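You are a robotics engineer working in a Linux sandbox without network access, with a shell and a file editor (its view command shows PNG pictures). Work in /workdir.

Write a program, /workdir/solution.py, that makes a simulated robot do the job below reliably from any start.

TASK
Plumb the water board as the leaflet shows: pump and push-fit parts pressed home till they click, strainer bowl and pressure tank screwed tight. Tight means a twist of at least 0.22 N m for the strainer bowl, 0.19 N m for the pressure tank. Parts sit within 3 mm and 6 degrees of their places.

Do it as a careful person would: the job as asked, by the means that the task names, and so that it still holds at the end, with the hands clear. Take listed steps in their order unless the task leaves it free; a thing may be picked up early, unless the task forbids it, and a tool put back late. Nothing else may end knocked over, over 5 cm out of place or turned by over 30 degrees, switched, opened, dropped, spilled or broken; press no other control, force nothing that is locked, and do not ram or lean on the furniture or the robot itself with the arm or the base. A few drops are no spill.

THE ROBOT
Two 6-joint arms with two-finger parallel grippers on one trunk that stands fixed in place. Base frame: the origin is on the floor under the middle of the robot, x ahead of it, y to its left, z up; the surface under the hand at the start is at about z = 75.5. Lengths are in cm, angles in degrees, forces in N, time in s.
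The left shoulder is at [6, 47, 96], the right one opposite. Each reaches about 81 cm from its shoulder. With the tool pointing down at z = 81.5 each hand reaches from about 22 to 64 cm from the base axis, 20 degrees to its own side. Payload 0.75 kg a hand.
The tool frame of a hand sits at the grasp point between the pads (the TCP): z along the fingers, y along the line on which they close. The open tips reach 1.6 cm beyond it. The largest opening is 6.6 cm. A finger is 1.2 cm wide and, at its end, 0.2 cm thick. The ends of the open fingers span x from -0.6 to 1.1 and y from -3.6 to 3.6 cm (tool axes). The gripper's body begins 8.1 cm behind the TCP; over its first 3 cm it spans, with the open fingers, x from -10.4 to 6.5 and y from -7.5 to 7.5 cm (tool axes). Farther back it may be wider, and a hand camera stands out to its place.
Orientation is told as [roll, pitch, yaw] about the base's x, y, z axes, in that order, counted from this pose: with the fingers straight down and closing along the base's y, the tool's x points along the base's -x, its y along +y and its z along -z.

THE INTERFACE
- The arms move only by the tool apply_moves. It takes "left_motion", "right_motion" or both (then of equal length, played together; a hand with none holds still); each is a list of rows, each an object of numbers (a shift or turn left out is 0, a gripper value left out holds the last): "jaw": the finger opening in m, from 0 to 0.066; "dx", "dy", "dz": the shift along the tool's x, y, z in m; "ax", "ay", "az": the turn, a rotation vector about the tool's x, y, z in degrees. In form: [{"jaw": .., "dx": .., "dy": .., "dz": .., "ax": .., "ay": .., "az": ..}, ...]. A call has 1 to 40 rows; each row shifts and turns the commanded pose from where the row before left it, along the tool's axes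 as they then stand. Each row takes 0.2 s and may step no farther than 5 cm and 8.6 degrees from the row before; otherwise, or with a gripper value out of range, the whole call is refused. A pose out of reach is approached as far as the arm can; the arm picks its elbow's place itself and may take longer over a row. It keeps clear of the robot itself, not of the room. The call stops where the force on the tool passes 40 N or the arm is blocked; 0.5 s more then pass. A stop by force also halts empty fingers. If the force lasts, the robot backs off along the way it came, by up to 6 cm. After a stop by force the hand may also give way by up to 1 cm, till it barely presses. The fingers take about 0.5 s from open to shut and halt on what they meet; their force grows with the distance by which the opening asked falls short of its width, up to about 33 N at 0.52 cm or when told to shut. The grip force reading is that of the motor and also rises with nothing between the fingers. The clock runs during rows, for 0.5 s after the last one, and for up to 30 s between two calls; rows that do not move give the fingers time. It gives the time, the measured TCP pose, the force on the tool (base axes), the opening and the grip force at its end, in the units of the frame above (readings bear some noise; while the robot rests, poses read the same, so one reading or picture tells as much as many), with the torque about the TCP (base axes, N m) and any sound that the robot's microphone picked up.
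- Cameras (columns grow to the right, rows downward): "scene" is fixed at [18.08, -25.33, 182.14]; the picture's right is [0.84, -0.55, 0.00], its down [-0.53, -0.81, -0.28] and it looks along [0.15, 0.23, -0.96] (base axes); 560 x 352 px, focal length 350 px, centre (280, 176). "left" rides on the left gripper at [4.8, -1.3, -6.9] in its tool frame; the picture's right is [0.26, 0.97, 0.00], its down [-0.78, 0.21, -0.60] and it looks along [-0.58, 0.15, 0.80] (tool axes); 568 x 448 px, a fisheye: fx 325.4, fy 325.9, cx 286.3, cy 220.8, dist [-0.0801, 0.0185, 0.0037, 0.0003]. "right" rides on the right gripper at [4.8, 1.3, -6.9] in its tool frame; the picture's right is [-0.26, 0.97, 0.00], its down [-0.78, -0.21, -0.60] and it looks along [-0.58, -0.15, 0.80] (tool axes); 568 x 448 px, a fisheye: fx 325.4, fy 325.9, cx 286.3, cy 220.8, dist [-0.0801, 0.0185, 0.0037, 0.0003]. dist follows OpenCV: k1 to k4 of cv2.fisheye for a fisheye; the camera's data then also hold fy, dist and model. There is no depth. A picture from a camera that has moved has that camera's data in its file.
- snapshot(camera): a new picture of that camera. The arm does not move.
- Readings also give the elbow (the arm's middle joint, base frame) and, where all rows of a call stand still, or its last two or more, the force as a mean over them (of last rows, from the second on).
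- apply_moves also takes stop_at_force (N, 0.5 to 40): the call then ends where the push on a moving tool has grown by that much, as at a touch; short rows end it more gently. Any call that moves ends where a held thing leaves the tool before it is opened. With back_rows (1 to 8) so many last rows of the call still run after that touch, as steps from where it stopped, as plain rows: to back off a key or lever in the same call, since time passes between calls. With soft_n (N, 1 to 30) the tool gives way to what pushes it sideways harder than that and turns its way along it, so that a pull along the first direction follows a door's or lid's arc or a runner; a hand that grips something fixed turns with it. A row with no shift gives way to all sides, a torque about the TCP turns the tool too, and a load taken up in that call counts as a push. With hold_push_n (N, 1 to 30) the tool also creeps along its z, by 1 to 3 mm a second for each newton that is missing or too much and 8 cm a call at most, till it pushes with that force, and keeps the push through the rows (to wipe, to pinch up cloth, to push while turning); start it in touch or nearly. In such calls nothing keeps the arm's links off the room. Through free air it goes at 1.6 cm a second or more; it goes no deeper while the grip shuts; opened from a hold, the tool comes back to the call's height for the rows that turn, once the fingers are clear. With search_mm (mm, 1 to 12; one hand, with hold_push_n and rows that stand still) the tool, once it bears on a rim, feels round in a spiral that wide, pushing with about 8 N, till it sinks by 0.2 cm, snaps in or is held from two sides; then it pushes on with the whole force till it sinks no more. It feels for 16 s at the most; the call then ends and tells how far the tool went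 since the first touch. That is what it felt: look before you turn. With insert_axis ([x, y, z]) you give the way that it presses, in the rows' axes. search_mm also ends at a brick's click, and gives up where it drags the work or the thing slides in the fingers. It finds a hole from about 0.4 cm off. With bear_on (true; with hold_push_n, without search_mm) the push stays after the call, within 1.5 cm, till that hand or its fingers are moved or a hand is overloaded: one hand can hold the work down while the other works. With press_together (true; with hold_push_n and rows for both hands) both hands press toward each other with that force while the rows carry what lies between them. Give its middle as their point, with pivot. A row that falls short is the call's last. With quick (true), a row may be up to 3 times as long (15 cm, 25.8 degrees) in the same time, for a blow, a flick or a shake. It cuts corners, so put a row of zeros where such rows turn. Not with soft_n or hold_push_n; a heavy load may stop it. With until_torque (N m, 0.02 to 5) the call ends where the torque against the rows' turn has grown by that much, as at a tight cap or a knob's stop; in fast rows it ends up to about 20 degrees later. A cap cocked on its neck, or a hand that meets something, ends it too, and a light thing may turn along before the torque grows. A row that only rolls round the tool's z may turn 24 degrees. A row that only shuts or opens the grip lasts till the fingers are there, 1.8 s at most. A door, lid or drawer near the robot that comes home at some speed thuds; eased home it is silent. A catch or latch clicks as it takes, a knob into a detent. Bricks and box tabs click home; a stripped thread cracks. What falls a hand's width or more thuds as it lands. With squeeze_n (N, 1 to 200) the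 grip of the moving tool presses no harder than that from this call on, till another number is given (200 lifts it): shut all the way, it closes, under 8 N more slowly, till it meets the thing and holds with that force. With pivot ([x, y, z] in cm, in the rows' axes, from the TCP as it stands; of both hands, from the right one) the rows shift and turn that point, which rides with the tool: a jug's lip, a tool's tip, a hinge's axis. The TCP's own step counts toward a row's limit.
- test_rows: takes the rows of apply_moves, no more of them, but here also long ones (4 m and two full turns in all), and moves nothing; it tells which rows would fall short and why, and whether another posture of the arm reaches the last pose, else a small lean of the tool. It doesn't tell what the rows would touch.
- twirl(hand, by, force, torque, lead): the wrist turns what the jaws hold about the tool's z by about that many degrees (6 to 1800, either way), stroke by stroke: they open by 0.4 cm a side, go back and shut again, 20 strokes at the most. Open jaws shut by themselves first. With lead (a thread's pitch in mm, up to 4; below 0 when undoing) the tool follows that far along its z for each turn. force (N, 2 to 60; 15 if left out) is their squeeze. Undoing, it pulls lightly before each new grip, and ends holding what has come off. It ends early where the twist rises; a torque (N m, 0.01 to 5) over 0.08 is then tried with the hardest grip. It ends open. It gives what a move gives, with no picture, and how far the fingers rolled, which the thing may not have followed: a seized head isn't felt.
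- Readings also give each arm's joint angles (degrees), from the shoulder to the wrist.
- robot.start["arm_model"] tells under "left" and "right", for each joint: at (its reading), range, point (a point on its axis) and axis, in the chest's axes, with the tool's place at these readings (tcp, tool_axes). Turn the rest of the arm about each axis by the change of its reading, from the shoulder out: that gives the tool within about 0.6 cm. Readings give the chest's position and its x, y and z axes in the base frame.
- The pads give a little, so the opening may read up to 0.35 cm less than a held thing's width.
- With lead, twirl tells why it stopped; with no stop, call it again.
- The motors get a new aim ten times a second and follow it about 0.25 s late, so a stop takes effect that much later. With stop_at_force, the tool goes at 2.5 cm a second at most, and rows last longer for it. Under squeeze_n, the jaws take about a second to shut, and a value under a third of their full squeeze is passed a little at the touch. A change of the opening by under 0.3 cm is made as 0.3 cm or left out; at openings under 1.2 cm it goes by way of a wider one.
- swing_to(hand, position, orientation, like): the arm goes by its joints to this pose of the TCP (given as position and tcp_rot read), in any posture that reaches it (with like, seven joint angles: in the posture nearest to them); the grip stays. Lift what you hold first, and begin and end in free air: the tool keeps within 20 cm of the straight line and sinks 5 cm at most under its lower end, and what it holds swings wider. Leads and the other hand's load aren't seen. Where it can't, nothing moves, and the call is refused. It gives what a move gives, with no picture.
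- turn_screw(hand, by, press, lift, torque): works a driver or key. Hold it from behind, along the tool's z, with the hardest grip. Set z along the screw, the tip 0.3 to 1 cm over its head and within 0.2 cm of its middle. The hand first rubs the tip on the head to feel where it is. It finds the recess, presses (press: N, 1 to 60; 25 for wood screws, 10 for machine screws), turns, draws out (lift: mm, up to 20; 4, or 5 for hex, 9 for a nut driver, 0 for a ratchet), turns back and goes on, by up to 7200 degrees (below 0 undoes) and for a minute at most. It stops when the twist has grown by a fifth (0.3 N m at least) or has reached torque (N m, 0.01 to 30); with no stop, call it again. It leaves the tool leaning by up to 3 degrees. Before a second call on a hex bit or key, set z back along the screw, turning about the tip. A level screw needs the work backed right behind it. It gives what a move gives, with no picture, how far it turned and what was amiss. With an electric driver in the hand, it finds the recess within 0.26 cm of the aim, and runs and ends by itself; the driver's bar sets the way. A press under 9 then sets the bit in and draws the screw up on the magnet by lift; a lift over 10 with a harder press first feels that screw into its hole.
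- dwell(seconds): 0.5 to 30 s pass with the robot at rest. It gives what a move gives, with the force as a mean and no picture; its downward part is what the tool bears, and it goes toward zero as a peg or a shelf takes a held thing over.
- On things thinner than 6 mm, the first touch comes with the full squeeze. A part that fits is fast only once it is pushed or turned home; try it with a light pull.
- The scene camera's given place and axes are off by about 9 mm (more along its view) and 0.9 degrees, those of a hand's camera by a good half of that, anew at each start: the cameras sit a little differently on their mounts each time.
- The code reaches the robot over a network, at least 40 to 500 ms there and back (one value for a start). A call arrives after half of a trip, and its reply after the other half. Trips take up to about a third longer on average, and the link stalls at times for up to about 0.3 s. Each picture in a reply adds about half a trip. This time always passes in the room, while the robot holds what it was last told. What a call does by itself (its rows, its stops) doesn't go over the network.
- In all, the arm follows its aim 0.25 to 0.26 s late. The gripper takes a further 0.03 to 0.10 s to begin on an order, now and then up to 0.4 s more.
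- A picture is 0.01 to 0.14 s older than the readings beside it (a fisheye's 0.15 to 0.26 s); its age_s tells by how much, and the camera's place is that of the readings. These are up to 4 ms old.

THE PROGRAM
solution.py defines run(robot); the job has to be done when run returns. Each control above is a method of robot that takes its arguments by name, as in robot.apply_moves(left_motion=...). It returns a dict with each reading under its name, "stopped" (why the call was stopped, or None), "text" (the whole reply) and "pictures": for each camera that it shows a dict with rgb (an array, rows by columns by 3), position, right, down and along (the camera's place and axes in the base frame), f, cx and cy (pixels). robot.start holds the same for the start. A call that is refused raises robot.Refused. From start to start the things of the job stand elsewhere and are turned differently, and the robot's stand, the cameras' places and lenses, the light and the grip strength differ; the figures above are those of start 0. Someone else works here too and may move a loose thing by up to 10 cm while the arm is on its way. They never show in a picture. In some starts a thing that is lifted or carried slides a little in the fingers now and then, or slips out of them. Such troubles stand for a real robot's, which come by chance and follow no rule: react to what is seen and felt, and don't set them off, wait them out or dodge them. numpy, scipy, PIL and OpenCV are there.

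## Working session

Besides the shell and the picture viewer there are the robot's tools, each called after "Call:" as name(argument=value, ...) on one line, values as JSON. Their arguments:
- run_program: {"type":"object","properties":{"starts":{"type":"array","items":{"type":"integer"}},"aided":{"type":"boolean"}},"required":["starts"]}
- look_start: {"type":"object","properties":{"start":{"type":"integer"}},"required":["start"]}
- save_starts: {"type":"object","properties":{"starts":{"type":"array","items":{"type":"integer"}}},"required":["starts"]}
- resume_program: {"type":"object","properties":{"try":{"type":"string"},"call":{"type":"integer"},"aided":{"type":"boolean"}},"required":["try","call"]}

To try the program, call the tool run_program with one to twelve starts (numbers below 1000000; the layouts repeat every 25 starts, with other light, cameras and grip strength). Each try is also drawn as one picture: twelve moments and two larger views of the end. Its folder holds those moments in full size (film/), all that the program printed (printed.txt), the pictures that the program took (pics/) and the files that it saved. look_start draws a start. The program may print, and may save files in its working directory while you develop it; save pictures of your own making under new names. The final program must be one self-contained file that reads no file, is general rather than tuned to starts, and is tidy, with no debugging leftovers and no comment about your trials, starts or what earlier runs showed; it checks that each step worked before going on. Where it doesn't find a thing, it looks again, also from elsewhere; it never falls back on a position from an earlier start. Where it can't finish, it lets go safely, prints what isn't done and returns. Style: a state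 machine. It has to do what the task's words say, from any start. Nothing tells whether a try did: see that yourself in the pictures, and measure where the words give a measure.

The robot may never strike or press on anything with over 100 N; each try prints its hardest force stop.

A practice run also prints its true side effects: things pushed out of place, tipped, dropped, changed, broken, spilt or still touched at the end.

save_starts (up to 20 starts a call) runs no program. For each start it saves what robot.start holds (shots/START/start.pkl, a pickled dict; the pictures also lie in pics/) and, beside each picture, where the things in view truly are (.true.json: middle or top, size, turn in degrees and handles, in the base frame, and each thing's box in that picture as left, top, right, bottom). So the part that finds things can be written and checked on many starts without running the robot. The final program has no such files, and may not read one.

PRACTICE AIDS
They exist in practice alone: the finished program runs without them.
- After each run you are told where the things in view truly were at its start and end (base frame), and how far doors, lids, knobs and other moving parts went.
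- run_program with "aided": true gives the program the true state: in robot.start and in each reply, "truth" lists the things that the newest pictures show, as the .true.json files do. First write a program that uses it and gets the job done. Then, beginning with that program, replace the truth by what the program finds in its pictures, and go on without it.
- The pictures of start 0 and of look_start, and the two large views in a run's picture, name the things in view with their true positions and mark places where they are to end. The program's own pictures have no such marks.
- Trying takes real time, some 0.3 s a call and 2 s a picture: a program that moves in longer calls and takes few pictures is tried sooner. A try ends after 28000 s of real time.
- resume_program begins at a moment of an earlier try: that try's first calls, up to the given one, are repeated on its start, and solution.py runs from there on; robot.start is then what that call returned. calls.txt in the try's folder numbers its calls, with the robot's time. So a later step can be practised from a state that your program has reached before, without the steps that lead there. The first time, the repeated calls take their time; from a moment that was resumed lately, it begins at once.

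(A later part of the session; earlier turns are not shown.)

```bash
cd /workdir && cat src/70_job*
```

```text
# ---------------------------------------------------------------- the job

# Where each camera looks in the survey: x, y to its own side, tilt, heading and roll.
SURVEY = np.array([(44, 2, 10, 0, 0), (31, 14, 0, 0, -30), (44, 22, 30, 45, 70), (29, 33, 0, 0, 0), (29, 52, 0, 0, 30),
                   (49, 42, 0, 0, 0), (66, 33, 15, 0, 0), (64, 12, 30, -25, -45), (57, -2, 32, 5, 10)])
UNSEEN = Body('unseen', Shape([box((22, 95), (-75, 75), (TABLE, 88.5), WOOD)]), np.eye(4))
PATIENCE = 12                            # setbacks with one part before the job is given up
DIPS = 9                                 # tries at a seat's mouth before the grip is thought over
THREAD = 800                             # degrees that a thread takes at least
TWIST = 0.4                              # N m at which a thread is left


class Lost(Trouble):
    """The part isn't where it was believed to be."""


class Job:
    """The state machine. Each state is a method that returns the next one."""

    def __init__(self, robot):
        self.rig = Rig(robot)
        self.eyes = Eyes(self.rig)
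        self.board = self.eyes.board
        self.planner = Planner(self.rig, self.board)
        self.parts = make_parts()
        self.stands = Body('rack', rack_shape()), Body('holder', holder_shape())
        self.part = self.parts[0]
        self.arm = self.source = self.way = self.seat = self.hold = self.swing = self.last_seen = self.trouble = None
        self.watched, self.dips, self.beside = False, 0, np.zeros(2)

    def step(self, state):
        try:
            return state()
        except (Trouble, self.rig.robot.Refused) as trouble:
            trace('TROUBLE', str(trouble)[:150])
            self.trouble = trouble
            self.part.setbacks += 1
            if state == self.finish:
                return None
            return self.recover if self.part.setbacks <= PATIENCE else self.finish

    # -- finding things

    def look_round(self):
        """Views of the whole table, from other places after each setback."""
        rig, views, random = self.rig, [], np.random.default_rng(self.part.setbacks)
        with rig.minding(UNSEEN):
            for arm in (rig.right, rig.left):
                views.append(self.eyes.view(arm))
                changes = random.normal(size=SURVEY.shape) * (2, 4, 5, 15, 20) * (self.part.setbacks > 0)
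                for x, y, tilt, swung, roll in SURVEY + changes:
                    target = np.array([x, -arm.sign * y, RACK_TOP])
                    look = (turn(Z, heading(target - arm.shoulder) + arm.sign * swung) @ turn(Y, -tilt)
                            @ pose(FINGERS_DOWN) @ turn(Z, arm.sign * roll))
                    posture = arm.solve(shift(target) @ look @ shift(-arm.mount[:3, 3] - 30 * SIGHT))
                    if arm.slack(posture) > 1 and rig.gaps(arm.balls(posture, OPEN), [UNSEEN]) > 1.5:
                        with contextlib.suppress(NoWay):
                            rig.travel(arm, posture, OPEN)
                            views.append(self.eyes.view(arm))
                rig.park(arm)
        return views

    def look_at(self, place):
        """Views of a place from five sides."""
        rig, views, target = self.rig, [], np.r_[place[:2], RACK_TOP + 1]
        arm = min(rig.arms, key=lambda arm: norm(arm.shoulder - target))
        side = turn(Z, 137.5 * self.part.setbacks)[:3, 0]

        def merit(sights):
            used = sum(4 * np.exp(-(angle(sights, target - view.position) / 25) ** 2) for view in views)
            return norm(sights) / 8 + unit(sights) @ (3 * Z + side) + used

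        space = Body('unseen', Shape([upright(0, 0, -3, 1.5 * self.part.shape.reach, 11, WOOD)]), shift(target))
        with rig.minding(space):
            for _ in range(5):
                with contextlib.suppress(NoWay):
                    rig.travel(arm, self.planner.viewpoint(arm, target, (23, 28, 34), merit, [space], 6), OPEN)
                    views.append(self.eyes.view(arm))
        return views

    def survey(self):
        """Looks over the whole table, and finds everything that isn't fitted yet."""
        views = self.look_round()
        if not self.rig.bodies:
            self.eyes.orient(views)
        self.rig.bodies = known = [self.board, Body('wall', wall_shape(), self.board.pose)]
        known += [part for part in self.parts if part.fitted or part.entered]
        rack, holder = self.stands
        survey = Survey(views, known)
        for stand, x, y, z in ((rack, 0, 32, RACK_TOP), (holder, 11, -34, RACK_TOP),
                               (Body('leaflet', leaflet_shape()), 24, 0, TABLE)):
            survey.find_stand(stand, shift(*(self.board.position[:2] + (x, y)), z))
            known.append(stand)
        for part in self.parts:
            if part not in known and any(survey.find_at_home(part, home) for home in homes(part, rack, holder)):
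                known.append(part)
        for sure in (0.25, 0):
            survey = Survey(views, known)
            for part in sorted(self.parts, key=lambda part: -part.shape.reach):
                if part not in known and survey.find_part(part) > part.faint + sure:
                    known.append(part)
        for part in self.parts:
            if part not in known:
                part.pose = None
                known.append(part)
        return self.choose

    def locate(self):
        """Looks for the part round where it last was: on its stand, lying about, or in its seat."""
        part = self.part
        if part.pose is not None:
            self.last_seen, part.pose = part.middle, None
        if self.last_seen is None:
            return self.survey
        views = self.look_at(self.last_seen)
        survey = Survey(views, [body for body in self.rig.bodies if body.pose is not None])
        if not any(survey.find_at_home(part, home) for home in homes(part, *self.stands)):
            share, lying = survey.find_part(part), part.pose
            if self.seat is not None and self.eyes.spot_seated(part, views, self.seat) > max(share, part.faint):
                return self.judge
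            part.pose = lying if share > part.faint + 0.1 else None
        if part.pose is None:
            return self.survey
        trace('located', part.middle)
        if norm(part.middle - self.last_seen) > 1:
            part.bar = part.faint
        return self.pick

    def choose(self):
        """Turns to the first part that isn't fitted yet."""
        waiting = [part for part in self.parts if not part.fitted]
        if not waiting:
            return self.finish
        if waiting[0] is not self.part:
            self.part, self.seat, self.last_seen = waiting[0], None, None
            for arm in self.rig.arms:
                arm.tried = []
        return self.regrip if self.part.entered else self.pick

    # -- getting hold of a part

    def take(self, arm, grip, handle):
        """Closes the hand on the part with this grip, looking twice on the way."""
        part, rig, giver = self.part, self.rig, self.rig.other(arm)
        trace('take', arm.side, handle=handle, at=part.middle, tilt=angle(part.pose[:3, 2], Z))
        arm.tried.append(part.pose @ grip)
        rig.travel(arm, arm.solve(backed(part.pose @ grip, APPROACH, handle.rise)), handle.opening)
        level = part.middle[2]
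        for reach in (1.4, 0.5):
            view, before = self.eyes.view(arm), part.pose
            if giver.load:
                options = translations(grid(*3 * [steps(reach / 2, reach / 6)])) @ part.pose
                share = self.eyes.spot(part, [view], options, tied(part, shift(part.middle), 2, reach / 3))
            else:
                share = self.eyes.spot_standing(part, view, reach, level)
            if share < part.bar * (1 if reach > 1 else 0.7):
                part.pose, part.bar = before, 0.7 * part.bar
                raise Lost(f'the {part.name} is not in its place')
            if giver.load:
                giver.grip = inverse(part.pose) @ giver.tool
            if reach > 1:
                rig.line(arm, backed(part.pose @ grip, 3.2, handle.rise), 0.15)
        axis = unit((part.pose @ grip)[:3, 2] - handle.rise * Z)
        rig.settle(arm, backed(part.pose @ grip, 2.6, handle.rise), axis=axis, within=0.15)
        if rig.creep(arm, part.pose @ grip, PAD, axis, 0.9):
            rig.settle(arm, part.pose @ grip, axis=axis, within=0.1, tries=3)
        elif norm((part.pose @ grip - arm.tool)[:3, 3]) > 0.45:
            raise Lost(f'the fingers met something at the {part.name}')
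        miss = offset(grip @ shift(PAD), inverse(part.pose) @ arm.tool @ shift(PAD))
        rig.grip(arm, *part.pinch)
        trace('gripped', miss=miss, width=arm.width, wanted=handle.diameter, lean=angle(grip[:3, 2], -Z), tilt=angle(axis, -Z), q=arm.joints)
        if not part.holds(arm.width, handle) or handle.use != SHIFT and arm.width < handle.diameter - 0.4:
            raise Lost(f'the fingers missed the {part.name}')
        closing, square = grip[:3, 1], np.cross(grip[:3, 1], handle.axis)
        miss -= np.r_[square * (miss[:3] @ square), closing * (miss[3:] @ closing)]
        giver.load, arm.load, arm.handle, arm.grip = None, part, handle, nudged(grip @ shift(PAD), miss) @ shift(-PAD)
        self.arm, arm.bias, part.leans = arm, np.eye(4), False

    def let_go(self, arm):
        """Opens the fingers a little and draws the hand back."""
        arm.load = None
        self.rig.grip(arm, min(arm.width + 1.1, OPEN))
        self.rig.line(arm, arm.tool @ shift(0, 0, -APPROACH / 2), 0.15)

    def pick(self):
        if self.part.pose is None:
            raise Lost(f'the {self.part.name} has not been seen')
        self.take(*self.planner.pick_for(self.part))
        self.source, self.part.turned = self.part.pose, 0
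        return self.lift

    def lift(self):
        if self.is_at_seat():
            self.draw_out()
        self.rig.line(self.arm, shift(0, 0, HOVER + 1) @ self.arm.tool, 0.08)
        return self.inspect

    def inspect(self):
        """Looks how the part lies in the hand, and decides how to go on with it."""
        arm, part = self.arm, self.part
        self.eyes.spot_held(arm, [self.eyes.view(arm)], arm.tool, 0.6)
        self.way = self.planner.way_on(arm, arm.grip, arm.handle, Outlook(self.planner, part))
        trace('way', self.way.kind, self.way.cost, lean=angle(arm.grip[:3, 2], -Z), w=arm.width)
        return {'fix': self.align, 'pass': self.hand_over, 'lay': self.set_down, None: self.put_back}[self.way.kind]

    def hand_over(self):
        giver, grips = self.arm, self.part.grips
        self.rig.travel(giver, giver.solve(self.way.place @ giver.grip))
        self.eyes.spot_held(giver, [self.eyes.view(giver)], giver.tool, 0.6)
        self.take(self.rig.other(giver), grips.poses[self.way.index], grips.handles[self.way.index])
        self.let_go(giver)
        self.rig.line(giver, giver.tool @ shift(0, 0, -APPROACH / 2))
        return self.inspect

    def lay(self, place):
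        """Lowers the part to this pose or till it touches down, and lets go."""
        arm, tool = self.arm, place @ self.arm.grip
        self.rig.travel(arm, arm.solve(shift(0, 0, HOVER) @ tool))
        self.rig.creep(arm, shift(0, 0, -0.3) @ tool, PAD, -Z, 0.9)
        trace('laid', miss=offset(tool, arm.tool), F=arm.force)
        self.part.pose = place
        self.let_go(arm)

    def set_down(self):
        """Lays the part where it can be picked up better."""
        self.lay(self.way.place)
        return self.again

    def again(self):
        self.part.setbacks += 1
        return self.pick if self.part.setbacks <= PATIENCE else self.finish

    def put_back(self):
        self.lay(self.source)
        raise Lost(f'the {self.part.name} could not be used as it was held')

    # -- bringing it to its seat

    def height(self):
        """How far the part is above its seat."""
        return self.part.position[2] - self.seat[2, 3]

    def aside(self):
        """How far the part is beside its seat."""
        return self.part.position[:2] - self.seat[:2, 3]

    def is_at_seat(self):
        return self.seat is not None and self.part.pose is not None and norm(self.aside()) < 1.5

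    def is_in(self):
        """Whether the part stands upright in its seat's mouth."""
        part = self.part
        return (self.is_at_seat() and norm(self.aside()) < 0.35 and -0.8 < self.height() < part.depth - part.sink
                and angle(part.pose[:3, 2], Z) < 8)

    def has_clicked(self):
        return self.part.joint == 'push' and self.is_at_seat() and 'snap' in self.rig.heard

    def over(self, height):
        """The tool's pose with the part so far above its seat."""
        return shift(*self.beside, height) @ self.seat @ self.arm.grip

    @property
    def foot(self):
        """The part's lower end, in the tool frame."""
        return inverse(self.arm.grip)[:3, 3]

    def watch(self, across):
        """Has the other camera look on from the side, as squarely across this direction as it can."""
        other, across = self.rig.other(self.arm), unit(across * (1, 1, 0))

        def merit(sights):
            return norm(sights) / 6 + 4 * (unit(sights) @ across) ** 2 + 8 * unit(sights)[:, 2] ** 2

        with contextlib.suppress(NoWay):
            mouth = self.seat[:3, 3] + (self.part.depth + 0.5) * Z
            self.rig.travel(other, self.planner.viewpoint(other, mouth, (14, 18, 23, 29, 36), merit, [self.part]), OPEN)
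            self.watched = True

    def measure(self, reach, twice=False):
        """Finds the held part's pose against the board with both cameras, the other one from one side or from two."""
        arm, other, views = self.arm, self.rig.other(self.arm), []
        if self.rig.is_parked(other) or not self.watched:
            self.watch(np.cross(self.over(0)[:3, 1], Z))
        if twice:
            first, tool = self.eyes.view(other), arm.tool
            self.watch(first.position - self.seat[:3, 3])
            views = [first] * bool(apart(tool, arm.tool)[0] < 0.1)
        views = [self.eyes.view(arm), self.eyes.view(other), *views]
        views = [view for view in views if self.eyes.anchor(view) or view.arm is arm]
        hand = views[0].pose @ inverse(arm.mount)
        arm.grip = arm.grip @ inverse(arm.bias)
        seen = self.eyes.spot_held(arm, views, hand, reach)
        arm.bias = inverse(hand) @ arm.tool
        arm.grip = arm.grip @ arm.bias
        arm.follow()
        return seen

    def align(self):
        """Holds the part over its seat."""
        arm, self.seat = self.arm, self.way.place
        self.watched, self.dips, self.beside, self.rig.heard = False, 0, np.zeros(2), ''
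        arm.tried.append(self.over(0))
        self.rig.travel(arm, arm.solve(self.over(self.part.depth + HOVER)))
        arm.bias = np.eye(4)
        self.measure(0.8)
        if arm.slack(arm.solve(self.over(0))) < 0:
            raise NoWay(f'the seat is out of reach as the {self.part.name} is held')
        return self.drop if self.part.joint == 'drop' else self.dip

    def draw_out(self):
        """Pulls the part clear of its seat. A steady pull doesn't wedge it as a straight move would."""
        for force in (3, 5, 8, 12, 16):
            if self.height() < self.part.depth + 0.1:
                self.rig.bear(self.arm, self.arm.tool, -force, self.foot)
                self.show(f'drawn {force}')

    def hover(self, height, twice=False):
        """Holds the part still so far over its seat, and measures where it truly is."""
        self.rig.line(self.arm, self.over(height), 0.1)
        self.rig.settle(self.arm, self.over(height), self.foot, within=0.2, tries=2)
        self.measure(0.4, twice)

    def dip(self):
        """Tries the part at its seat's mouth.

        After a miss it aims a little to the side on which the part went down, and later farther round each time.
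        """
        arm, part, rig, count = self.arm, self.part, self.rig, max(self.dips - 2, 0)
        lowest = np.clip(part.pose[:2, 2], -0.07, 0.07) * (self.dips > 0)
        self.draw_out()
        if self.dips == DIPS:
            raise Trouble(f'the {part.name} does not go in')
        self.hover(part.depth + 1.1, twice=self.dips > 0 or part.broad)
        self.dips += 1
        self.beside = lowest + 0.09 * np.sqrt(count) * turn(Z, 137.5 * count + 90 * part.setbacks)[:2, 0]
        mouth, arc = self.over(part.depth), unit(arm.arc(part.position))
        rig.line(arm, shift(-0.55 * arc) @ mouth, 0.08)
        rig.settle(arm, shift(-0.4 * arc) @ mouth, self.foot, arc)
        self.show(f'over {self.dips}')
        rig.sink(arm, self.foot, self.height() - part.depth + 0.2)
        self.show('touch')
        return self.enter

    def enter(self):
        """Leans on the part till all of its lower end is in the seat's mouth. A broad one may tip in the fingers instead."""
        arm, part = self.arm, self.part
        for force in (3, 6, 6):
            self.rig.bear(arm, self.over(self.height() - 0.1), force, self.foot)
            self.show('dipped')
            if self.has_clicked():
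                return self.press
            if norm(self.aside()) > 0.6:
                break
            if part.broad and self.height() < part.depth - part.sink:
                seen = self.measure(0.5)
                self.show('seen')
                if not seen and self.dips < 3 or angle(part.pose[:3, 2], Z) > 4:
                    break
            if carry(part.pose, part.sole)[:, 2].max() < self.seat[2, 3] + part.depth - part.sink:
                return {'push': self.press, 'set': self.settle_in, 'screw': self.start_thread}[part.joint]
        return self.dip

    def show(self, tag):
        trace(tag, h=self.height(), xy=self.aside(), tilt=offset(self.seat, self.part.pose)[:3], F=self.arm.force,
              T=self.arm.torque, w=self.arm.width, s=self.rig.heard)

    # -- fixing it

    def pushes(self):
        """Forces and tilts to try in turn: ever harder, then rocking a part that may be wedged, then hardest."""
        for force in (9, 16, 22, 28):
            yield force, np.eye(4)
        for way in (0, 180, 90, 270, 45, 225):
            tilt = turn_about(self.seat[:3, 3] + self.part.depth / 2 * Z, turn(Z, way)[:3, 0], 2 if self.part.broad else 3.5)
            yield from ((6, tilt), (27, tilt))
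        for force in (6, 35, 42, 50):
            yield force, np.eye(4)

    def press(self):
        """Pushes till the part clicks. After a force stop only a brisk push gets farther."""
        arm, part, rig, halted = self.arm, self.part, self.rig, False
        part.entered = False
        rig.park(rig.other(arm))
        for force, tilt in self.pushes():
            if self.has_clicked() or self.height() < -0.8 or norm(self.aside()) > 0.8:
                break
            try:
                rig.bear(arm, tilt @ self.over(min(self.height() - 0.1, 0.3)), force, self.foot,
                         1.0 if halted and force > 30 else 0.15)
            except Halted:
                halted = True
                trace('halted')
            self.show(f'F{force}')
        rig.bear(arm, arm.tool, 0, self.foot, 0.4)
        if not self.has_clicked():
            raise Trouble(f'the {part.name} did not click')
        return self.done

    def drop(self):
        """Centres a ring just over its neck, where the fingers can't follow, and lets it fall."""
        for height in (1.2, 0.6):
            self.hover(self.part.depth + height)
        self.rig.settle(self.arm, self.over(self.part.depth), self.foot, tries=7)
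        self.show('in')
        return self.release

    def settle_in(self):
        """Lowers a part that only rests in its seat."""
        self.rig.creep(self.arm, self.over(0.1), self.foot, -Z, 0.4)
        self.show('in')
        return self.release

    def release(self):
        """Lets go, and looks whether the part lies in its seat."""
        arm, part = self.arm, self.part
        self.let_go(arm)
        views = [self.eyes.view(each) for each in (arm, self.rig.other(arm))]
        views = [view for view in views if self.eyes.anchor(view) or view.arm is arm]
        share = self.eyes.spot_seated(part, views, self.seat)
        self.show('rests')
        if share < part.faint:
            raise Lost(f'the {part.name} does not lie in its seat')
        return self.judge

    def judge(self):
        """Goes on with a part that was seen lying free in its seat, or askew on it."""
        if self.is_in():
            return self.regrip if self.part.joint in ('push', 'screw') else self.done
        self.part.leans = True
        return self.again

    def swing_to(self, spin, **options):
        """Turns the hand round the seat's axis to the spin, which counts from the grip's own."""
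        arm, centre = self.arm, self.seat[:3, 3]
        spins = np.linspace(self.spin(), spin, int(abs(spin - self.spin()) / 8) + 2)[1:]
        hold = shift(0, 0, arm.tool[2, 3] - self.hold[2, 3]) @ self.hold if arm.load else self.hold
        self.rig.move(arm, arm.solve(turn_about(centre, Z, spins) @ hold), **options)

    def spin(self):
        middle = sum(self.swing) / 2
        return middle + wrap(heading((self.arm.tool @ inverse(self.hold))[:3, 0]) - middle)

    def stroke(self, spin, pace):
        """Turns the part towards the spin; tells whether its twist stopped the hand."""
        start = self.spin()
        try:
            self.swing_to(spin, pace=pace, push=3, until_torque=TWIST)
            return False
        except Twisted:
            return True
        finally:
            self.part.turned += start - self.spin()
            self.show(f'turned {self.part.turned:.0f}')

    def start_thread(self):
        """Turns the part in a little, and tries with a light pull whether its thread has caught."""
        arm, part, rig = self.arm, self.part, self.rig
        rig.park(rig.other(arm))
        self.hold = self.over(0.4)
        self.swing = self.planner.swing_range(arm, self.hold, self.seat[:3, 3])
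        trace('swing', *map(int, self.swing))
        part.entered = True
        self.stroke(max(self.swing[0], -120), 0.6)
        before = self.height()
        rig.bear(arm, arm.tool, -np.clip(0.8 / arm.softness(part.position, Z), 4, 9), self.foot)
        self.show('pulled')
        if self.height() - before < 0.3:
            return self.screw
        part.entered, part.turned = False, 0
        self.draw_out()
        rig.line(arm, shift(0, 0, part.depth + 1.3 - self.height()) @ arm.tool, 0.1)
        self.swing_to(0)
        return self.dip

    def screw(self):
        """Turns the part stroke by stroke, till it stops the hand and proves tight."""
        part, proofs, limit = self.part, 0, self.part.turned + 2000
        idle = 0.1 + 0.4 * norm(self.hold[:2, 2])
        while proofs < (1 if part.turned > THREAD else 3):
            if part.turned > limit:
                raise Trouble(f'the {part.name} does not get tight')
            if self.spin() - self.swing[0] < 25:
                self.wind_back()
            late = part.turned + self.spin() - self.swing[0] > THREAD
            stopped = self.stroke(self.swing[0], 0.5 if late else 1.0)
            if not stopped and not late:
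                idle = max(idle, self.arm.torque[2])
            proofs = proofs + 1 if stopped and self.is_tight(idle) else 0
        return self.done

    def is_tight(self, idle):
        """Turns on in short steps with a new grip; tells whether the twist rises well over that of idle turning."""
        self.wind_back(max(self.swing[0] + 30 - self.spin(), 5))
        for _ in range(4):
            self.swing_to(self.spin() - 7, pace=0.4, push=3)
            self.part.turned += 7
            self.show(f'tried {idle:.2f}')
            if self.arm.torque[2] > idle + TWIST:
                return True
        return False

    def wind_back(self, by=360):
        """Opens the fingers, turns them back and takes hold again."""
        arm, part, rig = self.arm, self.part, self.rig
        rig.bear(arm, arm.tool, 0, self.foot, 0.3)
        arm.load, part.pose = None, shift(0, 0, 0.4) @ self.seat
        rig.grip(arm, min(arm.handle.diameter + 1.1, OPEN))
        spin = min(self.spin() + by, self.swing[1])
        self.swing_to(spin, pace=2.5 if self.hold[2, 2] < -0.97 else 1.0)
        rig.settle(arm, turn_about(self.seat[:3, 3], Z, spin) @ self.hold, within=0.12, tries=2)
        rig.grip(arm, *part.pinch)
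        if not part.holds(arm.width, arm.handle):
            raise Lost(f'the {part.name} has left its thread')
        arm.load, arm.grip = part, inverse(part.pose) @ arm.tool

    def regrip(self):
        """Takes a new hold of a part that stands in its seat's mouth or on its thread."""
        part = self.part
        part.pose, part.entered, part.leans = shift(0, 0, np.clip(self.height(), 0, part.depth)) @ self.seat, True, False
        costs = {arm: self.planner.pick_costs(arm, part, part.pose, part.grips) + fixing
                 for arm, fixing in Outlook(self.planner, part).fixing.items()}
        arm = min(costs, key=lambda arm: costs[arm].min())
        index = costs[arm].argmin()
        if np.isinf(costs[arm][index]):
            raise NoWay(f'the {part.name} is out of reach in its seat')
        self.take(arm, part.grips.poses[index], part.grips.handles[index])
        self.beside = self.aside()
        return self.start_thread if part.joint == 'screw' else self.press

    def done(self):
        self.part.fitted, self.part.pose = True, self.seat
        if self.arm.load:
            self.let_go(self.arm)
        return self.choose

    # -- setbacks and the end

    def holding(self):
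        """The arm that still has the part between its fingers, if any."""
        for arm in self.rig.arms:
            if arm.load:
                self.rig.grip(arm, *self.part.pinch)
                if self.part.holds(arm.width, arm.handle):
                    return arm
                arm.load = None
        return None

    def withdraw(self, arm):
        """Frees an empty hand that may be touching something."""
        if self.rig.room(arm) < 1.5:
            with contextlib.suppress(Trouble):
                self.let_go(arm)

    def recover(self):
        """Goes on with the part if it is still in hand; else frees the hands and looks for it."""
        part, rig = self.part, self.rig
        if self.has_clicked() and not part.fitted:
            return self.done
        part.entered &= not isinstance(self.trouble, Lost)
        holder = None if part.entered or part.fitted else self.holding()
        for arm in rig.arms:
            arm.trim = np.zeros(6)
            if arm is not holder:
                arm.load = None
                self.withdraw(arm)
                with contextlib.suppress(NoWay):
                    rig.park(arm)
        if not holder:
            return self.choose if part.fitted or part.entered else self.locate
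        self.arm = holder
        if self.is_at_seat() and -0.8 < self.height() < part.depth - part.sink and part.setbacks % 3:
            return self.look_again
        return self.lift if rig.room(holder) < 2 else self.inspect

    def look_again(self):
        """Measures a part that is part way in. One that is stuck deep in its socket gets a new grip there."""
        part = self.part
        if self.measure(0.8, twice=True) and self.is_in() and part.joint == 'push' and self.height() < part.depth / 2:
            part.entered = True
            self.let_go(self.arm)
            return self.regrip
        return self.enter

    def finish(self):
        """Lays down what is still in hand, and takes the hands away."""
        part = self.part
        with contextlib.suppress(Trouble):
            self.arm = None if part.entered or part.fitted else self.holding()
            if self.arm:
                self.lift()
                way = self.planner.resting_place(self.arm, self.arm.grip, self.arm.width, Outlook(self.planner, part))
                self.lay(way.place if way.kind else self.source)
        for arm in self.rig.arms:
            if not arm.load or part.entered:
                self.withdraw(arm)
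        for arm in sorted(self.rig.arms, key=lambda arm: arm is self.arm):
            with contextlib.suppress(Trouble):
                self.rig.park(arm)


def run(robot):
    job = Job(robot)
    state = job.survey
    while state:
        state = job.step(state)
    waiting = [part.name for part in job.parts if not part.fitted]
    print(f"Not done: {', '.join(waiting)} ({job.trouble})." if waiting else 'The water board is plumbed.')
```

```bash
cd /workdir && cat src/00_head.py src/05_trace.py src/10_math.py src/30_parts.py src/35_jobs.py
```

```text
"""Plumbs the water board as its leaflet shows.

Lengths are in cm, angles in degrees, forces in N. A pose is a 4 x 4 matrix in the base frame.

The hand cameras place everything: solid models of the board and its parts are fitted to the edges
in their pictures. The same fits correct the arms' kinematics. A planner picks grips that both
reach and clear the surroundings, and a state machine works through the leaflet's steps.
"""
import collections
import contextlib
import copy
import functools
import itertools
import typing

import cv2
import numpy as np
from scipy.sparse.csgraph import dijkstra
from scipy.spatial import ConvexHull
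from scipy.spatial.distance import cdist
from scipy.spatial.transform import Rotation

cv2.setNumThreads(1)
def trace(*words, **things):
    pass
# ---------------------------------------------------------------- poses

X, Y, Z = np.eye(3)


def unit(v):
    v = np.asarray(v, float)
    return v / (np.linalg.norm(v, axis=-1, keepdims=True) + 1e-12)


def norm(v):
    return np.linalg.norm(v, axis=-1)


def dot(a, b):
    return np.einsum('...i,...i->...', a, b)


def angle(a, b):
    return np.degrees(np.arccos(np.clip(dot(unit(a), unit(b)), -1, 1)))


def wrap(degrees):
    return (degrees + 180) % 360 - 180


def heading(v):
    return np.degrees(np.arctan2(v[..., 1], v[..., 0]))


def pose(rotation=None, position=(0, 0, 0)):
    result = np.eye(4)
    if rotation is not None:
        result[:3, :3] = rotation
    result[:3, 3] = position
    return result


def shift(x, y=None, z=None):
    return pose(None, x if y is None else (x, y, z))


def translations(steps):
    result = np.tile(np.eye(4), (len(steps), 1, 1))
    result[:, :3, 3] = steps
    return result


def turn(axis, degrees):
    """Pose of a pure rotation; a stack of them for an array of angles."""
    radians = np.radians(degrees)[..., None, None]
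    cross = np.cross(np.eye(3), unit(axis))
    result = np.zeros(radians.shape[:-2] + (4, 4))
    result[..., :3, :3] = np.eye(3) + np.sin(radians) * cross + (1 - np.cos(radians)) * (cross @ cross)
    result[..., 3, 3] = 1
    return result


def turn_about(point, axis, degrees):
    return shift(point) @ turn(axis, degrees) @ shift(-np.asarray(point, float))


def swing(point, start, end):
    """The least turn about the point that takes one direction into another."""
    return turn_about(point, np.cross(start, end), angle(start, end))


def inverse(poses):
    result = np.zeros_like(poses)
    result[..., :3, :3] = np.swapaxes(poses[..., :3, :3], -1, -2)
    result[..., :3, 3] = -np.einsum('...ji,...j->...i', poses[..., :3, :3], poses[..., :3, 3])
    result[..., 3, 3] = 1
    return result


def carry(poses, points):
    """The points moved by a pose, or by each of a stack of poses."""
    points = np.asarray(points, float)
    moved = points @ np.swapaxes(poses[..., :3, :3], -1, -2)
    return moved + (poses[..., :3, 3] if points.ndim == 1 else poses[..., None, :3, 3])


def nudged(start, step):
    """The pose turned about its own origin by step[:3] and shifted by step[3:], in base axes."""
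    return pose(Rotation.from_rotvec(step[:3], degrees=True).as_matrix() @ start[:3, :3], start[:3, 3] + step[3:])


def offset(start, end):
    """The step that nudges start into end."""
    rotation = Rotation.from_matrix(end[..., :3, :3] @ np.swapaxes(start[..., :3, :3], -1, -2))
    return np.concatenate([rotation.as_rotvec(degrees=True), end[..., :3, 3] - start[..., :3, 3]], -1)


def apart(a, b):
    """Distance and angle between two poses."""
    step = offset(a, b)
    return norm(step[3:]), norm(step[:3])


def frame(z_axis, y_hint, position=(0, 0, 0)):
    z_axis = unit(z_axis)
    x_axis = unit(np.cross(y_hint, z_axis))
    return pose(np.column_stack([x_axis, np.cross(z_axis, x_axis), z_axis]), position)


def across(axis):
    """Two unit vectors square to the axis and to each other."""
    first = unit(np.cross(axis, X if abs(axis[0]) < 0.8 else Y))
    return first, np.cross(axis, first)


def stiffness(degrees, cm):
    """Information matrix of a pose that is known to so many degrees and cm along the base axes."""
    return np.diag(1 / np.r_[np.broadcast_to(degrees, 3), np.broadcast_to(cm, 3)].astype(float) ** 2)


def tied(body, hinge, degrees, cm):
    """The same for a body that can turn and shift by so much about and along the axes of a hinge pose."""
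    matrix = np.kron(np.eye(2), hinge[:3, :3].T)
    matrix[3:, :3] = hinge[:3, :3].T @ np.radians(np.cross(np.eye(3), hinge[:3, 3] - body.position)).T
    return matrix.T @ stiffness(degrees, cm) @ matrix
# ---------------------------------------------------------------- the things of the job

WOOD, PALE_WOOD, PLY_EDGE, HOLE = (195, 150, 95), (235, 200, 130), (150, 115, 60), (95, 70, 40)
BROWN, WHITE, PAPER = (98, 72, 58), (222, 212, 196), (185, 172, 152)
GREY, DARK_GREY, BLACK, BORE = (150, 147, 138), (85, 82, 75), (40, 37, 33), (80, 70, 58)
SKY, AZURE, BRASS, YELLOW = (80, 130, 180), (58, 100, 155), (150, 98, 22), (230, 195, 60)
CLEAR, VEIL, MESH, RUBBER, STEEL = (180, 162, 125), (141, 137, 125), (125, 100, 72), (222, 80, 50), (170, 158, 138)
PAINTS = {'blue': (52, 70, 122), 'red': (160, 44, 30), 'green': (58, 100, 43)}

TABLE, BOARD_TOP, RACK_TOP = 74.0, 75.5, 76.2
MANIFOLD_X, PORT_TOP = 7.5, 4.0
PORTS = {'blue': 17.0, 'red': 11.8, 'green': 6.6, 'link': 1.0, 'gauge': -4.2, 'tank': -11.5, 'stop': -17.8}
CRADLE, STRAINER, OUTLET = (-4.5, -3.5), (-7.0, 16.0), (-9.0, 10.0)


def hexagon(x, y, z0, z1, radius, colour, cap=None):
    corners = np.radians(np.arange(0, 360, 60))
    return Hull([(x + radius * np.cos(t), y + radius * np.sin(t), z) for t in corners for z in (z0, z1)], colour, cap)


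def patch(x, y, z, half_x, half_y, colour):
    return box((x - half_x, x + half_x), (y - half_y, y + half_y), (z - 0.3, z + 0.01), colour)


def socket(x, y, foot, top, colour, collet=SKY):
    """An upright push-fit socket with its coloured collet."""
    return [upright(x, y, foot, top - 0.04, 1.09, colour, rims=(0, 1), trust=0.5),
            upright(x, y, top - 0.3, top, 0.96, collet, rims=(0, 1), trust=2),
            upright(x, y, top - 0.1, top + 0.01, 0.6, min(colour, BORE), rims=(0, 1), trust=2)]


def board_shape():
    x, (cx, cy), (sx, sy) = MANIFOLD_X, CRADLE, STRAINER
    solids = [box((-12.5, 12.5), (-20.5, 20.5), (-1.5, 0), PLY_EDGE, BROWN, trust=0.3),
              Rod((x, -19.3, 1.3), (x, 18.8, 1.3), 1.1, WHITE, trust=0.5),
              hexagon(x, PORTS['tank'], 3.0, 4.08, 1.44, (150, 90, 15), (250, 200, 90)),
              hexagon(x, PORTS['tank'], 3.8, 4.09, 0.89, (90, 50, 10)),
              upright(x, PORTS['tank'], 1.3, 3.0, 1.15, (120, 75, 15), rims=(0, 0), trust=0.5),
              upright(sx, sy, 0, 2.22, 2.7, BLACK, (48, 45, 40)),
              upright(sx, sy, 2.22, 3.48, 1.92, BLACK, (52, 49, 44), rims=(0, 1)),
              upright(sx, sy, 3.4, 3.49, 1.38, (28, 26, 24), rims=(0, 1)),
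              Rod((sx, sy, 1.3), (*OUTLET, 1.3), 0.75, BLACK, rims=(0, 0), trust=0.3),
              Rod((sx, sy, 1.3), (sx, sy + 4.4, 1.3), 0.8, BLACK, trust=0)]
    solids += socket(*OUTLET, 0, PORT_TOP, BLACK)
    for name, y in PORTS.items():
        if name != 'tank':
            solids += socket(x, y, 1.3, PORT_TOP, WHITE)
    for y in (14.4, 3.8, -7.8):
        solids += [Rod((x, y - 0.5, 1.3), (x, y + 0.5, 1.3), 1.17, (115, 112, 105)),
                   box((x - 2, x + 2), (y - 0.5, y + 0.5), (0, 0.25), DARK_GREY, trust=0)]
    for k in (-1, 1):
        solids += [box((cx + k * 2.41, cx + k * 3.01), (cy - 6.62, cy + 6.62), (0, 0.8), DARK_GREY, GREY),
                   box((cx - 3.01, cx + 3.01), (cy + k * 6.02, cy + k * 6.62), (0, 0.8), DARK_GREY, GREY),
                   patch(cx + k, -7.5, 0.02, 0.41, 0.41, (210, 140, 30))]
        solids += [upright(k * 11.3, y, 0, 0.1, 0.4, (200, 195, 185), rims=(0, 1)) for y in (-19.3, 19.3)]
    return Shape(solids, 0.4)


def stand_shape(half_x, half_y, holes, extras=()):
    """A parts board with its square holes."""
    plate = box((-half_x, half_x), (-half_y, half_y), (TABLE - RACK_TOP, 0), (190, 155, 90), PALE_WOOD, trust=0.5)
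    return Shape([plate, *extras] + [patch(x, y, 0, half, half, HOLE) for x, y, half in holes], 0.4)


def rack_shape():
    holes = [(-4.5, -5.5, 1.24), (-4.5, 6, 0.64), (-11.5, -4.5, 0.64)] + [(3.5, y, 0.64) for y in (-5.2, 0, 5.2)]
    extras = [box((-7.5, -1.5), (0.1, 0.9), (0, 0.8), WOOD, trust=0), upright(-4.5, 0.5, 0.8, 1.6, 0.4, WOOD, trust=0)]
    return stand_shape(15.5, 8.5, holes, extras)


def holder_shape():
    return stand_shape(9.5, 8, [(-6, 4.5, 0.65), (-6, -4.5, 0.65), (-0.5, 4.5, 0.65), (7, 4.5, 0.65), (4, -4, 0.84)])


def leaflet_shape():
    return Shape([Hull([(x, y, z) for y in (-21, 21) for x, z in ((0, 0), (14, 26.5), (19.3, 0))], PAPER)], 1.0)


def wall_shape():
    """The corner of the room that juts into the table, in the board's frame."""
    return Shape([box((26.7, 70), (-100, -40.6), (-1.5, 120), PAPER, trust=-1)])


def pump_shape():
    head = [(k * (2.58 - inset), y, z) for k in (-1, 1) for inset, z in ((0, 1.2), (0, 5.95), (0.45, 6.4))
            for y in (2.0 + inset, 7.07 - inset)]
    return Shape([box((-2.33, 2.33), (-5.9, 5.9), (0, 0.8), BLACK, trust=0.5),
                  Rod((0, -7.0, 3.68), (0, 2.0, 3.68), 2.44, BLACK),
                  Rod((0, -7.5, 3.68), (0, -7.0, 3.68), 2.14, GREY, trust=0.5),
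                  Rod((0, 7.07, 3.68), (0, 8.0, 3.68), 1.4, BLACK, trust=0.5),
                  Hull(head, AZURE, trust=0.4), patch(0, 4.57, 6.4, 0.81, 1.81, WHITE),
                  Rod((-4.5, 4.5, 1.7), (4.5, 4.5, 1.7), 0.8, BLACK, trust=0),
                  *socket(-4.5, 4.5, 1.0, 3.96, BLACK), *socket(4.5, 4.5, 1.0, 3.96, BLACK)])


def link_shape(span, colour):
    solids = [Rod((0, -span / 2, 4.05), (0, span / 2, 4.05), 0.58, colour, rims=(0, 0))]
    for k in (-1, 1):
        y = k * span / 2
        solids += [upright(0, y, 0, 1.73, 0.58, colour, rims=(1, 0)), upright(0, y, 1.73, 4.8, 1.03, WHITE),
                   Rod((0, y, 4.05), (0, y - k * 2.26, 4.05), 1.03, WHITE, rims=(0, 1)),
                   upright(0, y, 4.8, 5.1, 1.03, WHITE, end_radius=0.75, rims=(0, 1), trust=0.5)]
    return Shape(solids, 0.25)


def tank_shape():
    return Shape([upright(0, 0, 0, 1.06, 0.78, BRASS, rims=(1, 0)), upright(0, 0, 1.06, 1.84, 1.37, BRASS, trust=0.1),
                  upright(0, 0, 1.84, 3.33, 1.1, AZURE, end_radius=2.79, trust=0.5),
                  upright(0, 0, 3.33, 5.77, 2.79, AZURE, rims=(0, 0)), upright(0, 0, 5.77, 8.81, 2.79, WHITE),
                  upright(0, 0, 8.81, 10.49, 2.79, AZURE, rims=(0, 1)),
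                  upright(0, 0, 10.49, 11.06, 2.79, AZURE, end_radius=2.52, rims=(0, 1), trust=0.5),
                  upright(0, 0, 11.06, 12.3, 2.52, AZURE, end_radius=0.6, rims=(0, 0), trust=0.5),
                  upright(0, 0, 12.3, 13.4, 0.42, BLACK)])


def gauge_shape():
    return Shape([upright(0, 0, 0, 0.15, 0.45, BRASS, end_radius=0.58, rims=(1, 0)),
                  upright(0, 0, 0.15, 1.9, 0.58, BRASS, rims=(0, 0), trust=2), upright(0, 0, 1.9, 2.5, 0.85, BRASS, trust=0.1),
                  upright(0, 0, 2.5, 2.7, 1.9, STEEL, end_radius=2.1, rims=(0, 1), trust=0.2),
                  upright(0, 0, 2.7, 4.55, 2.1, STEEL, rims=(0, 1), trust=0.2),
                  upright(0, 0, 4.55, 4.69, 2.1, STEEL, end_radius=1.95, rims=(0, 0), trust=0.2),
                  upright(0, 0, 4.6, 4.71, 1.9, (235, 228, 215), rims=(0, 1))], 0.25)


def stop_shape():
    return Shape([upright(0, 0, 0, 1.73, 0.59, YELLOW, rims=(1, 0)), upright(0, 0, 1.73, 3.15, 0.9, YELLOW),
                  upright(0, 0, 3.15, 3.3, 0.9, YELLOW, end_radius=0.72, rims=(0, 1))], 0.15)


def screen_shape():
    return Shape([upright(0, 0, 0, 0.22, 1.2, (160, 140, 115), trust=0.2),
                  upright(0, 0, 0.22, 3.78, 1.1, MESH, rims=(0, 0), trust=0.5), upright(0, 0, 3.78, 4, 1.2, WHITE),
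                  upright(0, 0, 3.9, 4.01, 0.91, (110, 90, 68), rims=(0, 1))], 0.2)


def ring_shape():
    points = [(2.32 * np.cos(t), 2.32 * np.sin(t), 0.2) for t in np.radians(np.arange(0, 361, 18))]
    return Shape([Rod(a, b, 0.2, RUBBER, rims=(0, 0)) for a, b in zip(points, points[1:])], 0.35)


def bowl_shape():
    return Shape([upright(0, 0, 0, 1.6, 2.56, CLEAR), upright(0, 0, 1.6, 4.3, 2.35, CLEAR),
                  upright(0, 0, 4.3, 4.8, 2.35, CLEAR, end_radius=1.9, rims=(0, 1))], clear=True)


def riser_shape(colour):
    return Shape([upright(0, 0, 0, 6.2, 0.59, colour),
                  upright(0, 0, 6.1, 6.21, 0.42, tuple(0.27 * c for c in colour), rims=(0, 1))], 0.2)


def valve_shape(colour):
    return Shape([*socket(0, 0, 0, 5.59, WHITE, tuple(0.8 * c + 50 for c in colour)),
                  Rod((0, 0, 2.85), (-1.7, 0, 2.85), 0.72, colour, rims=(0, 0), trust=0.5),
                  Rod((-1.97, -1.4, 2.85), (-1.97, 1.4, 2.85), 0.38, colour)], 0.2)
# ---------------------------------------------------------------- parts, their grips and their seats

PAD = np.array([0.4, 0.0, 0.9])          # the middle of the finger pads, in the tool frame
LEANS, SPINS = np.arange(0, 181, 10), np.arange(0, 360, 10)

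FIX, PASS, SHIFT = range(3)              # what a grip is good for at best: fixing a part, handing it over, or moving it
ASKEW, ENDWISE = (-30, 30), (75, 105)


class Handle(typing.NamedTuple):
    """A round stretch of a part where it may be gripped.

    bite is how far the fingertips pass its middle, and play how much wider they open. In a tight
    spot the grip may slide along it, and close at a slant in the given range. With a radius it is
    the wall of a ring round the axis. With a rise the hand comes down to it more steeply than it points.
    """

    middle: tuple
    axis: np.ndarray
    diameter: float
    bite: float = 0.7
    cost: float = 0
    use: int = FIX
    slide: float = 0
    slant: tuple = (-4, 4)
    play: float = 1.4
    radius: float = 0
    rise: float = 0

    @property
    def opening(self):
        return min(self.diameter + self.play, OPEN)


def grip_poses(handle, spin, lean, roll, bite, slide=0, slant=0, shove=0):
    """Poses of the tool in the part's frame; shove is how far off their middle the pads take it. Each number may be an array."""
    def along(axis, lengths):
        return translations(np.atleast_1d(lengths)[:, None] * axis)

    return (frame(handle.axis, across(handle.axis)[0], handle.middle) @ along(Z, slide) @ turn(Z, spin) @ shift(handle.radius * Y)
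            @ turn(X, slant) @ turn(Y, 180 - lean) @ turn(Z, roll) @ along(X, shove - PAD[0]) @ along(Z, bite - FINGERTIP))


class Part(Body):
    """A loose part.

    seat is its place in the board's frame, depth how far it sinks into that place, and joint how it
    is fixed there; once it has sunk in by sink, it stays there by itself. folds tells how often it
    looks the same in a full turn about its z; 0 means round. faint is the share of its edges that
    shows at least, and top_heavy how far its centre of mass lies over its middle.
    """

    def __init__(self, name, shape, seat, depth, joint, handles, folds=0, pinch=(0, 200), weight=0.2, two_ended=False,
                 faint=0.4, sink=0.5, push=24, top_heavy=0):
        super().__init__(name, shape)
        self.seat, self.depth, self.joint, self.handles = seat, depth, joint, handles
        self.folds, self.pinch, self.weight, self.two_ended = folds, pinch, weight, two_ended
        self.faint, self.sink, self.push, self.top_heavy = faint, sink, push * (joint == 'push'), top_heavy
        self.leans, self.entered, self.fitted = False, False, False
        self.turned, self.setbacks, self.bar = 0, 0, faint

    def grips(self):
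        """The grips that close squarely on the middle of a handle, with the spins about it side by side."""
        kinds = [(h, lean, roll) for h in self.handles if h.use != SHIFT for lean in LEANS for roll in (0, 180)]
        return Grips(self, np.concatenate([grip_poses(h, SPINS, lean, roll, h.bite) for h, lean, roll in kinds]),
                     [h for h, _, _ in kinds for _ in SPINS], 1 if self.folds else len(SPINS))

    @property
    def sole(self):
        """Points round the part's lower end."""
        return self.shape.marks[self.shape.marks[:, 2] < 0.1]

    @property
    def broad(self):
        return np.ptp(self.sole, axis=0).max() > 6

    def holds(self, width, handle):
        """Whether fingers that stop at this width have the handle between them."""
        return max(0.4 * handle.diameter, self.pinch[0] + 0.05) < width < handle.diameter + 0.4


class Grips:
    """Ways to hold a part, as poses of the tool in its frame. Runs of stride grips differ by a spin that doesn't show."""

    def __init__(self, part, poses, handles, stride=1):
        self.poses, self.handles, self.stride = poses, handles, stride
        self.widths, self.openings, self.costs, self.uses, self.rises = np.array(
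            [(h.diameter, h.opening, h.cost, h.use, h.rise) for h in handles], float).reshape(-1, 5).T
        for width, opening in set(zip(self.widths, self.openings)):
            chosen = np.flatnonzero((self.widths == width) & (self.openings == opening))
            for jaw, back in ((width + 0.3, 0), (opening, 0), (opening, 1.5), (opening, 3)):
                balls = placed(self.poses[chosen[::stride]] @ shift(0, 0, -back), hand_balls(jaw))
                gaps = part.shape.distance(balls[..., :3].reshape(-1, 3), 4.0).reshape(balls.shape[:2]) - balls[..., 3]
                self.costs[chosen[np.repeat(gaps.min(1), stride) < 0]] = np.inf

    def beside(self, grip, width, wanted=True):
        """The cost of each grip for a second hand, while a first one holds the part with this grip."""
        costs, first = np.full(len(self.costs), np.inf), placed(grip, np.vstack([hand_balls(width), finger_balls(width + 1)]))
        for second in np.unique(self.widths):
            chosen = np.flatnonzero(np.isfinite(self.costs) & (self.widths == second) & wanted
                                    & (angle(self.poses[:, :3, 2], grip[:3, 2]) > 45))
            for part in np.array_split(chosen, len(chosen) // 100 + 1):
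                balls = placed(self.poses[part], np.vstack([hand_balls(second), finger_balls(second + 1.4)]))
                costs[part] = tightness(ball_gaps(balls, first) - 0.15) * 2
        return costs


def make_parts():
    """The parts in the leaflet's order."""
    def port(name, z):
        return shift(MANIFOLD_X, PORTS[name], z)

    def link(name, span, colour, seat):
        handles = [Handle((0, 0, 4.05), Y, 1.16, 0.9, slide=span / 2 - 2.9, slant=ASKEW)]
        for y in (-span / 2, span / 2):
            handles += [Handle((0, y, 3.2), Z, 2.06, 0.7, 1, PASS, 1.0, (-15, 15)),
                        Handle((0, y, 0.7), Z, 1.16, 0.7, 1, PASS, 0.3, ASKEW),
                        Handle((0, y - np.sign(y), 4.05), Y, 2.06, 0.7, 1, SHIFT, 0.8, (-15, 15))]
        return Part(name, link_shape(span, colour), seat, 1.7, 'push', handles, folds=2)

    stem = PORT_TOP - 1.72
    parts = [
        Part('pump', pump_shape(), shift(*CRADLE, 0), 0.8, 'push',
             [Handle((0, 0.2, 3.68), Y, 4.88, 1.2, slide=0.5), Handle((0, -4.5, 3.68), Y, 4.88, 1.2, 8, SHIFT, 2)],
             folds=1, weight=5.5, faint=0.28, sink=0.12, push=38),
        Part('ring', ring_shape(), shift(*STRAINER, 2.22), 1.7, 'drop',
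             [Handle((0, 0, 0.2), Z, 0.4, bite, cost, radius=2.32) for bite, cost in ((0.45, 0), (0.14, 6))],
             pinch=(0, 12), two_ended=True, sink=1.25),
        Part('screen', screen_shape(), shift(*STRAINER, 2.6), 0.9, 'set',
             [Handle((0, 0, 3.2), Z, 2.3, slide=0.4), Handle((0, 0, 0.8), Z, 2.3, 0.7, 1, PASS, 0.4),
              Handle((0, 0, 2), Z, 4.0, 0.7, 2, SHIFT, 0, ENDWISE)], pinch=(0, 8), two_ended=True, sink=0.45),
        Part('bowl', bowl_shape(), shift(*STRAINER, 2.5), 1.0, 'screw', [Handle((0, 0, 3.2), Z, 4.7, 1.0, slide=0.5)],
             pinch=(3.6, 200), faint=0.3, sink=-0.2),
        link('short link', 7.5, BLACK, shift(MANIFOLD_X - 3.75, PORTS['link'], stem) @ turn(Z, 90)),
        link('long link', 9.0, PAINTS['blue'], shift(OUTLET[0], OUTLET[1] - 4.5, stem)),
        Part('tank', tank_shape(), port('tank', 3.03), 1.05, 'screw',
             [Handle((0, 0, z), Z, 5.58, 1.2, cost, slide=0.7) for z, cost in ((9.3, 0.5), (7.0, 0), (4.5, 1))]
             + [Handle((0, 0, 0.45), Z, 1.56, 0.9, 8, SHIFT, 0.15, (-10, 10)),
                Handle((0, 0, 12.95), Z, 0.84, 0.9, 9, SHIFT, 0, (-10, 10))], weight=2.2, sink=0.2),
        Part('stop', stop_shape(), port('stop', stem), 1.7, 'push',
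             [Handle((0, 0, 2.85), Z, 1.8, 0.45, slant=(-15, 15)), Handle((0, 0, 0.7), Z, 1.18, 0.5, 1, PASS, 0.2, ASKEW),
              Handle((0, 0, 1.65), Z, 3.3, 0.55, 2, SHIFT, 0, ENDWISE)]),
        Part('gauge', gauge_shape(), port('gauge', stem), 1.7, 'push',
             [Handle((0, 0, 3.8), Z, 4.2, 0.8, slide=0.3), Handle((0, 0, 0.8), Z, 1.16, 0.7, 1, PASS, 0.3)],
             weight=0.6, faint=0.3, top_heavy=1.1)]
    parts += [Part(f'{colour} riser', riser_shape(PAINTS[colour]), port(colour, stem), 1.7, 'push',
                   [Handle((0, 0, 4.6), Z, 1.18, 0.9, slide=0.8), Handle((0, 0, 3.4), Z, 1.18, 0.9, 0.5, slant=ASKEW),
                    Handle((0, 0, 1.4), Z, 1.18, 0.9, 0.5, PASS, 0.8)], two_ended=True)
              for colour in ('green', 'red', 'blue')]
    parts += [Part(f'{colour} valve', valve_shape(PAINTS[colour]), port(colour, stem + 4.5), 1.7, 'push',
                   [Handle((0, 0, 4.5), Z, 2.16, 0.8, slide=0.4), Handle((0, 0, 1.1), Z, 2.16, 0.7, 1, PASS, 0.4)], folds=1)
              for colour in ('green', 'red', 'blue')]
    return parts
```

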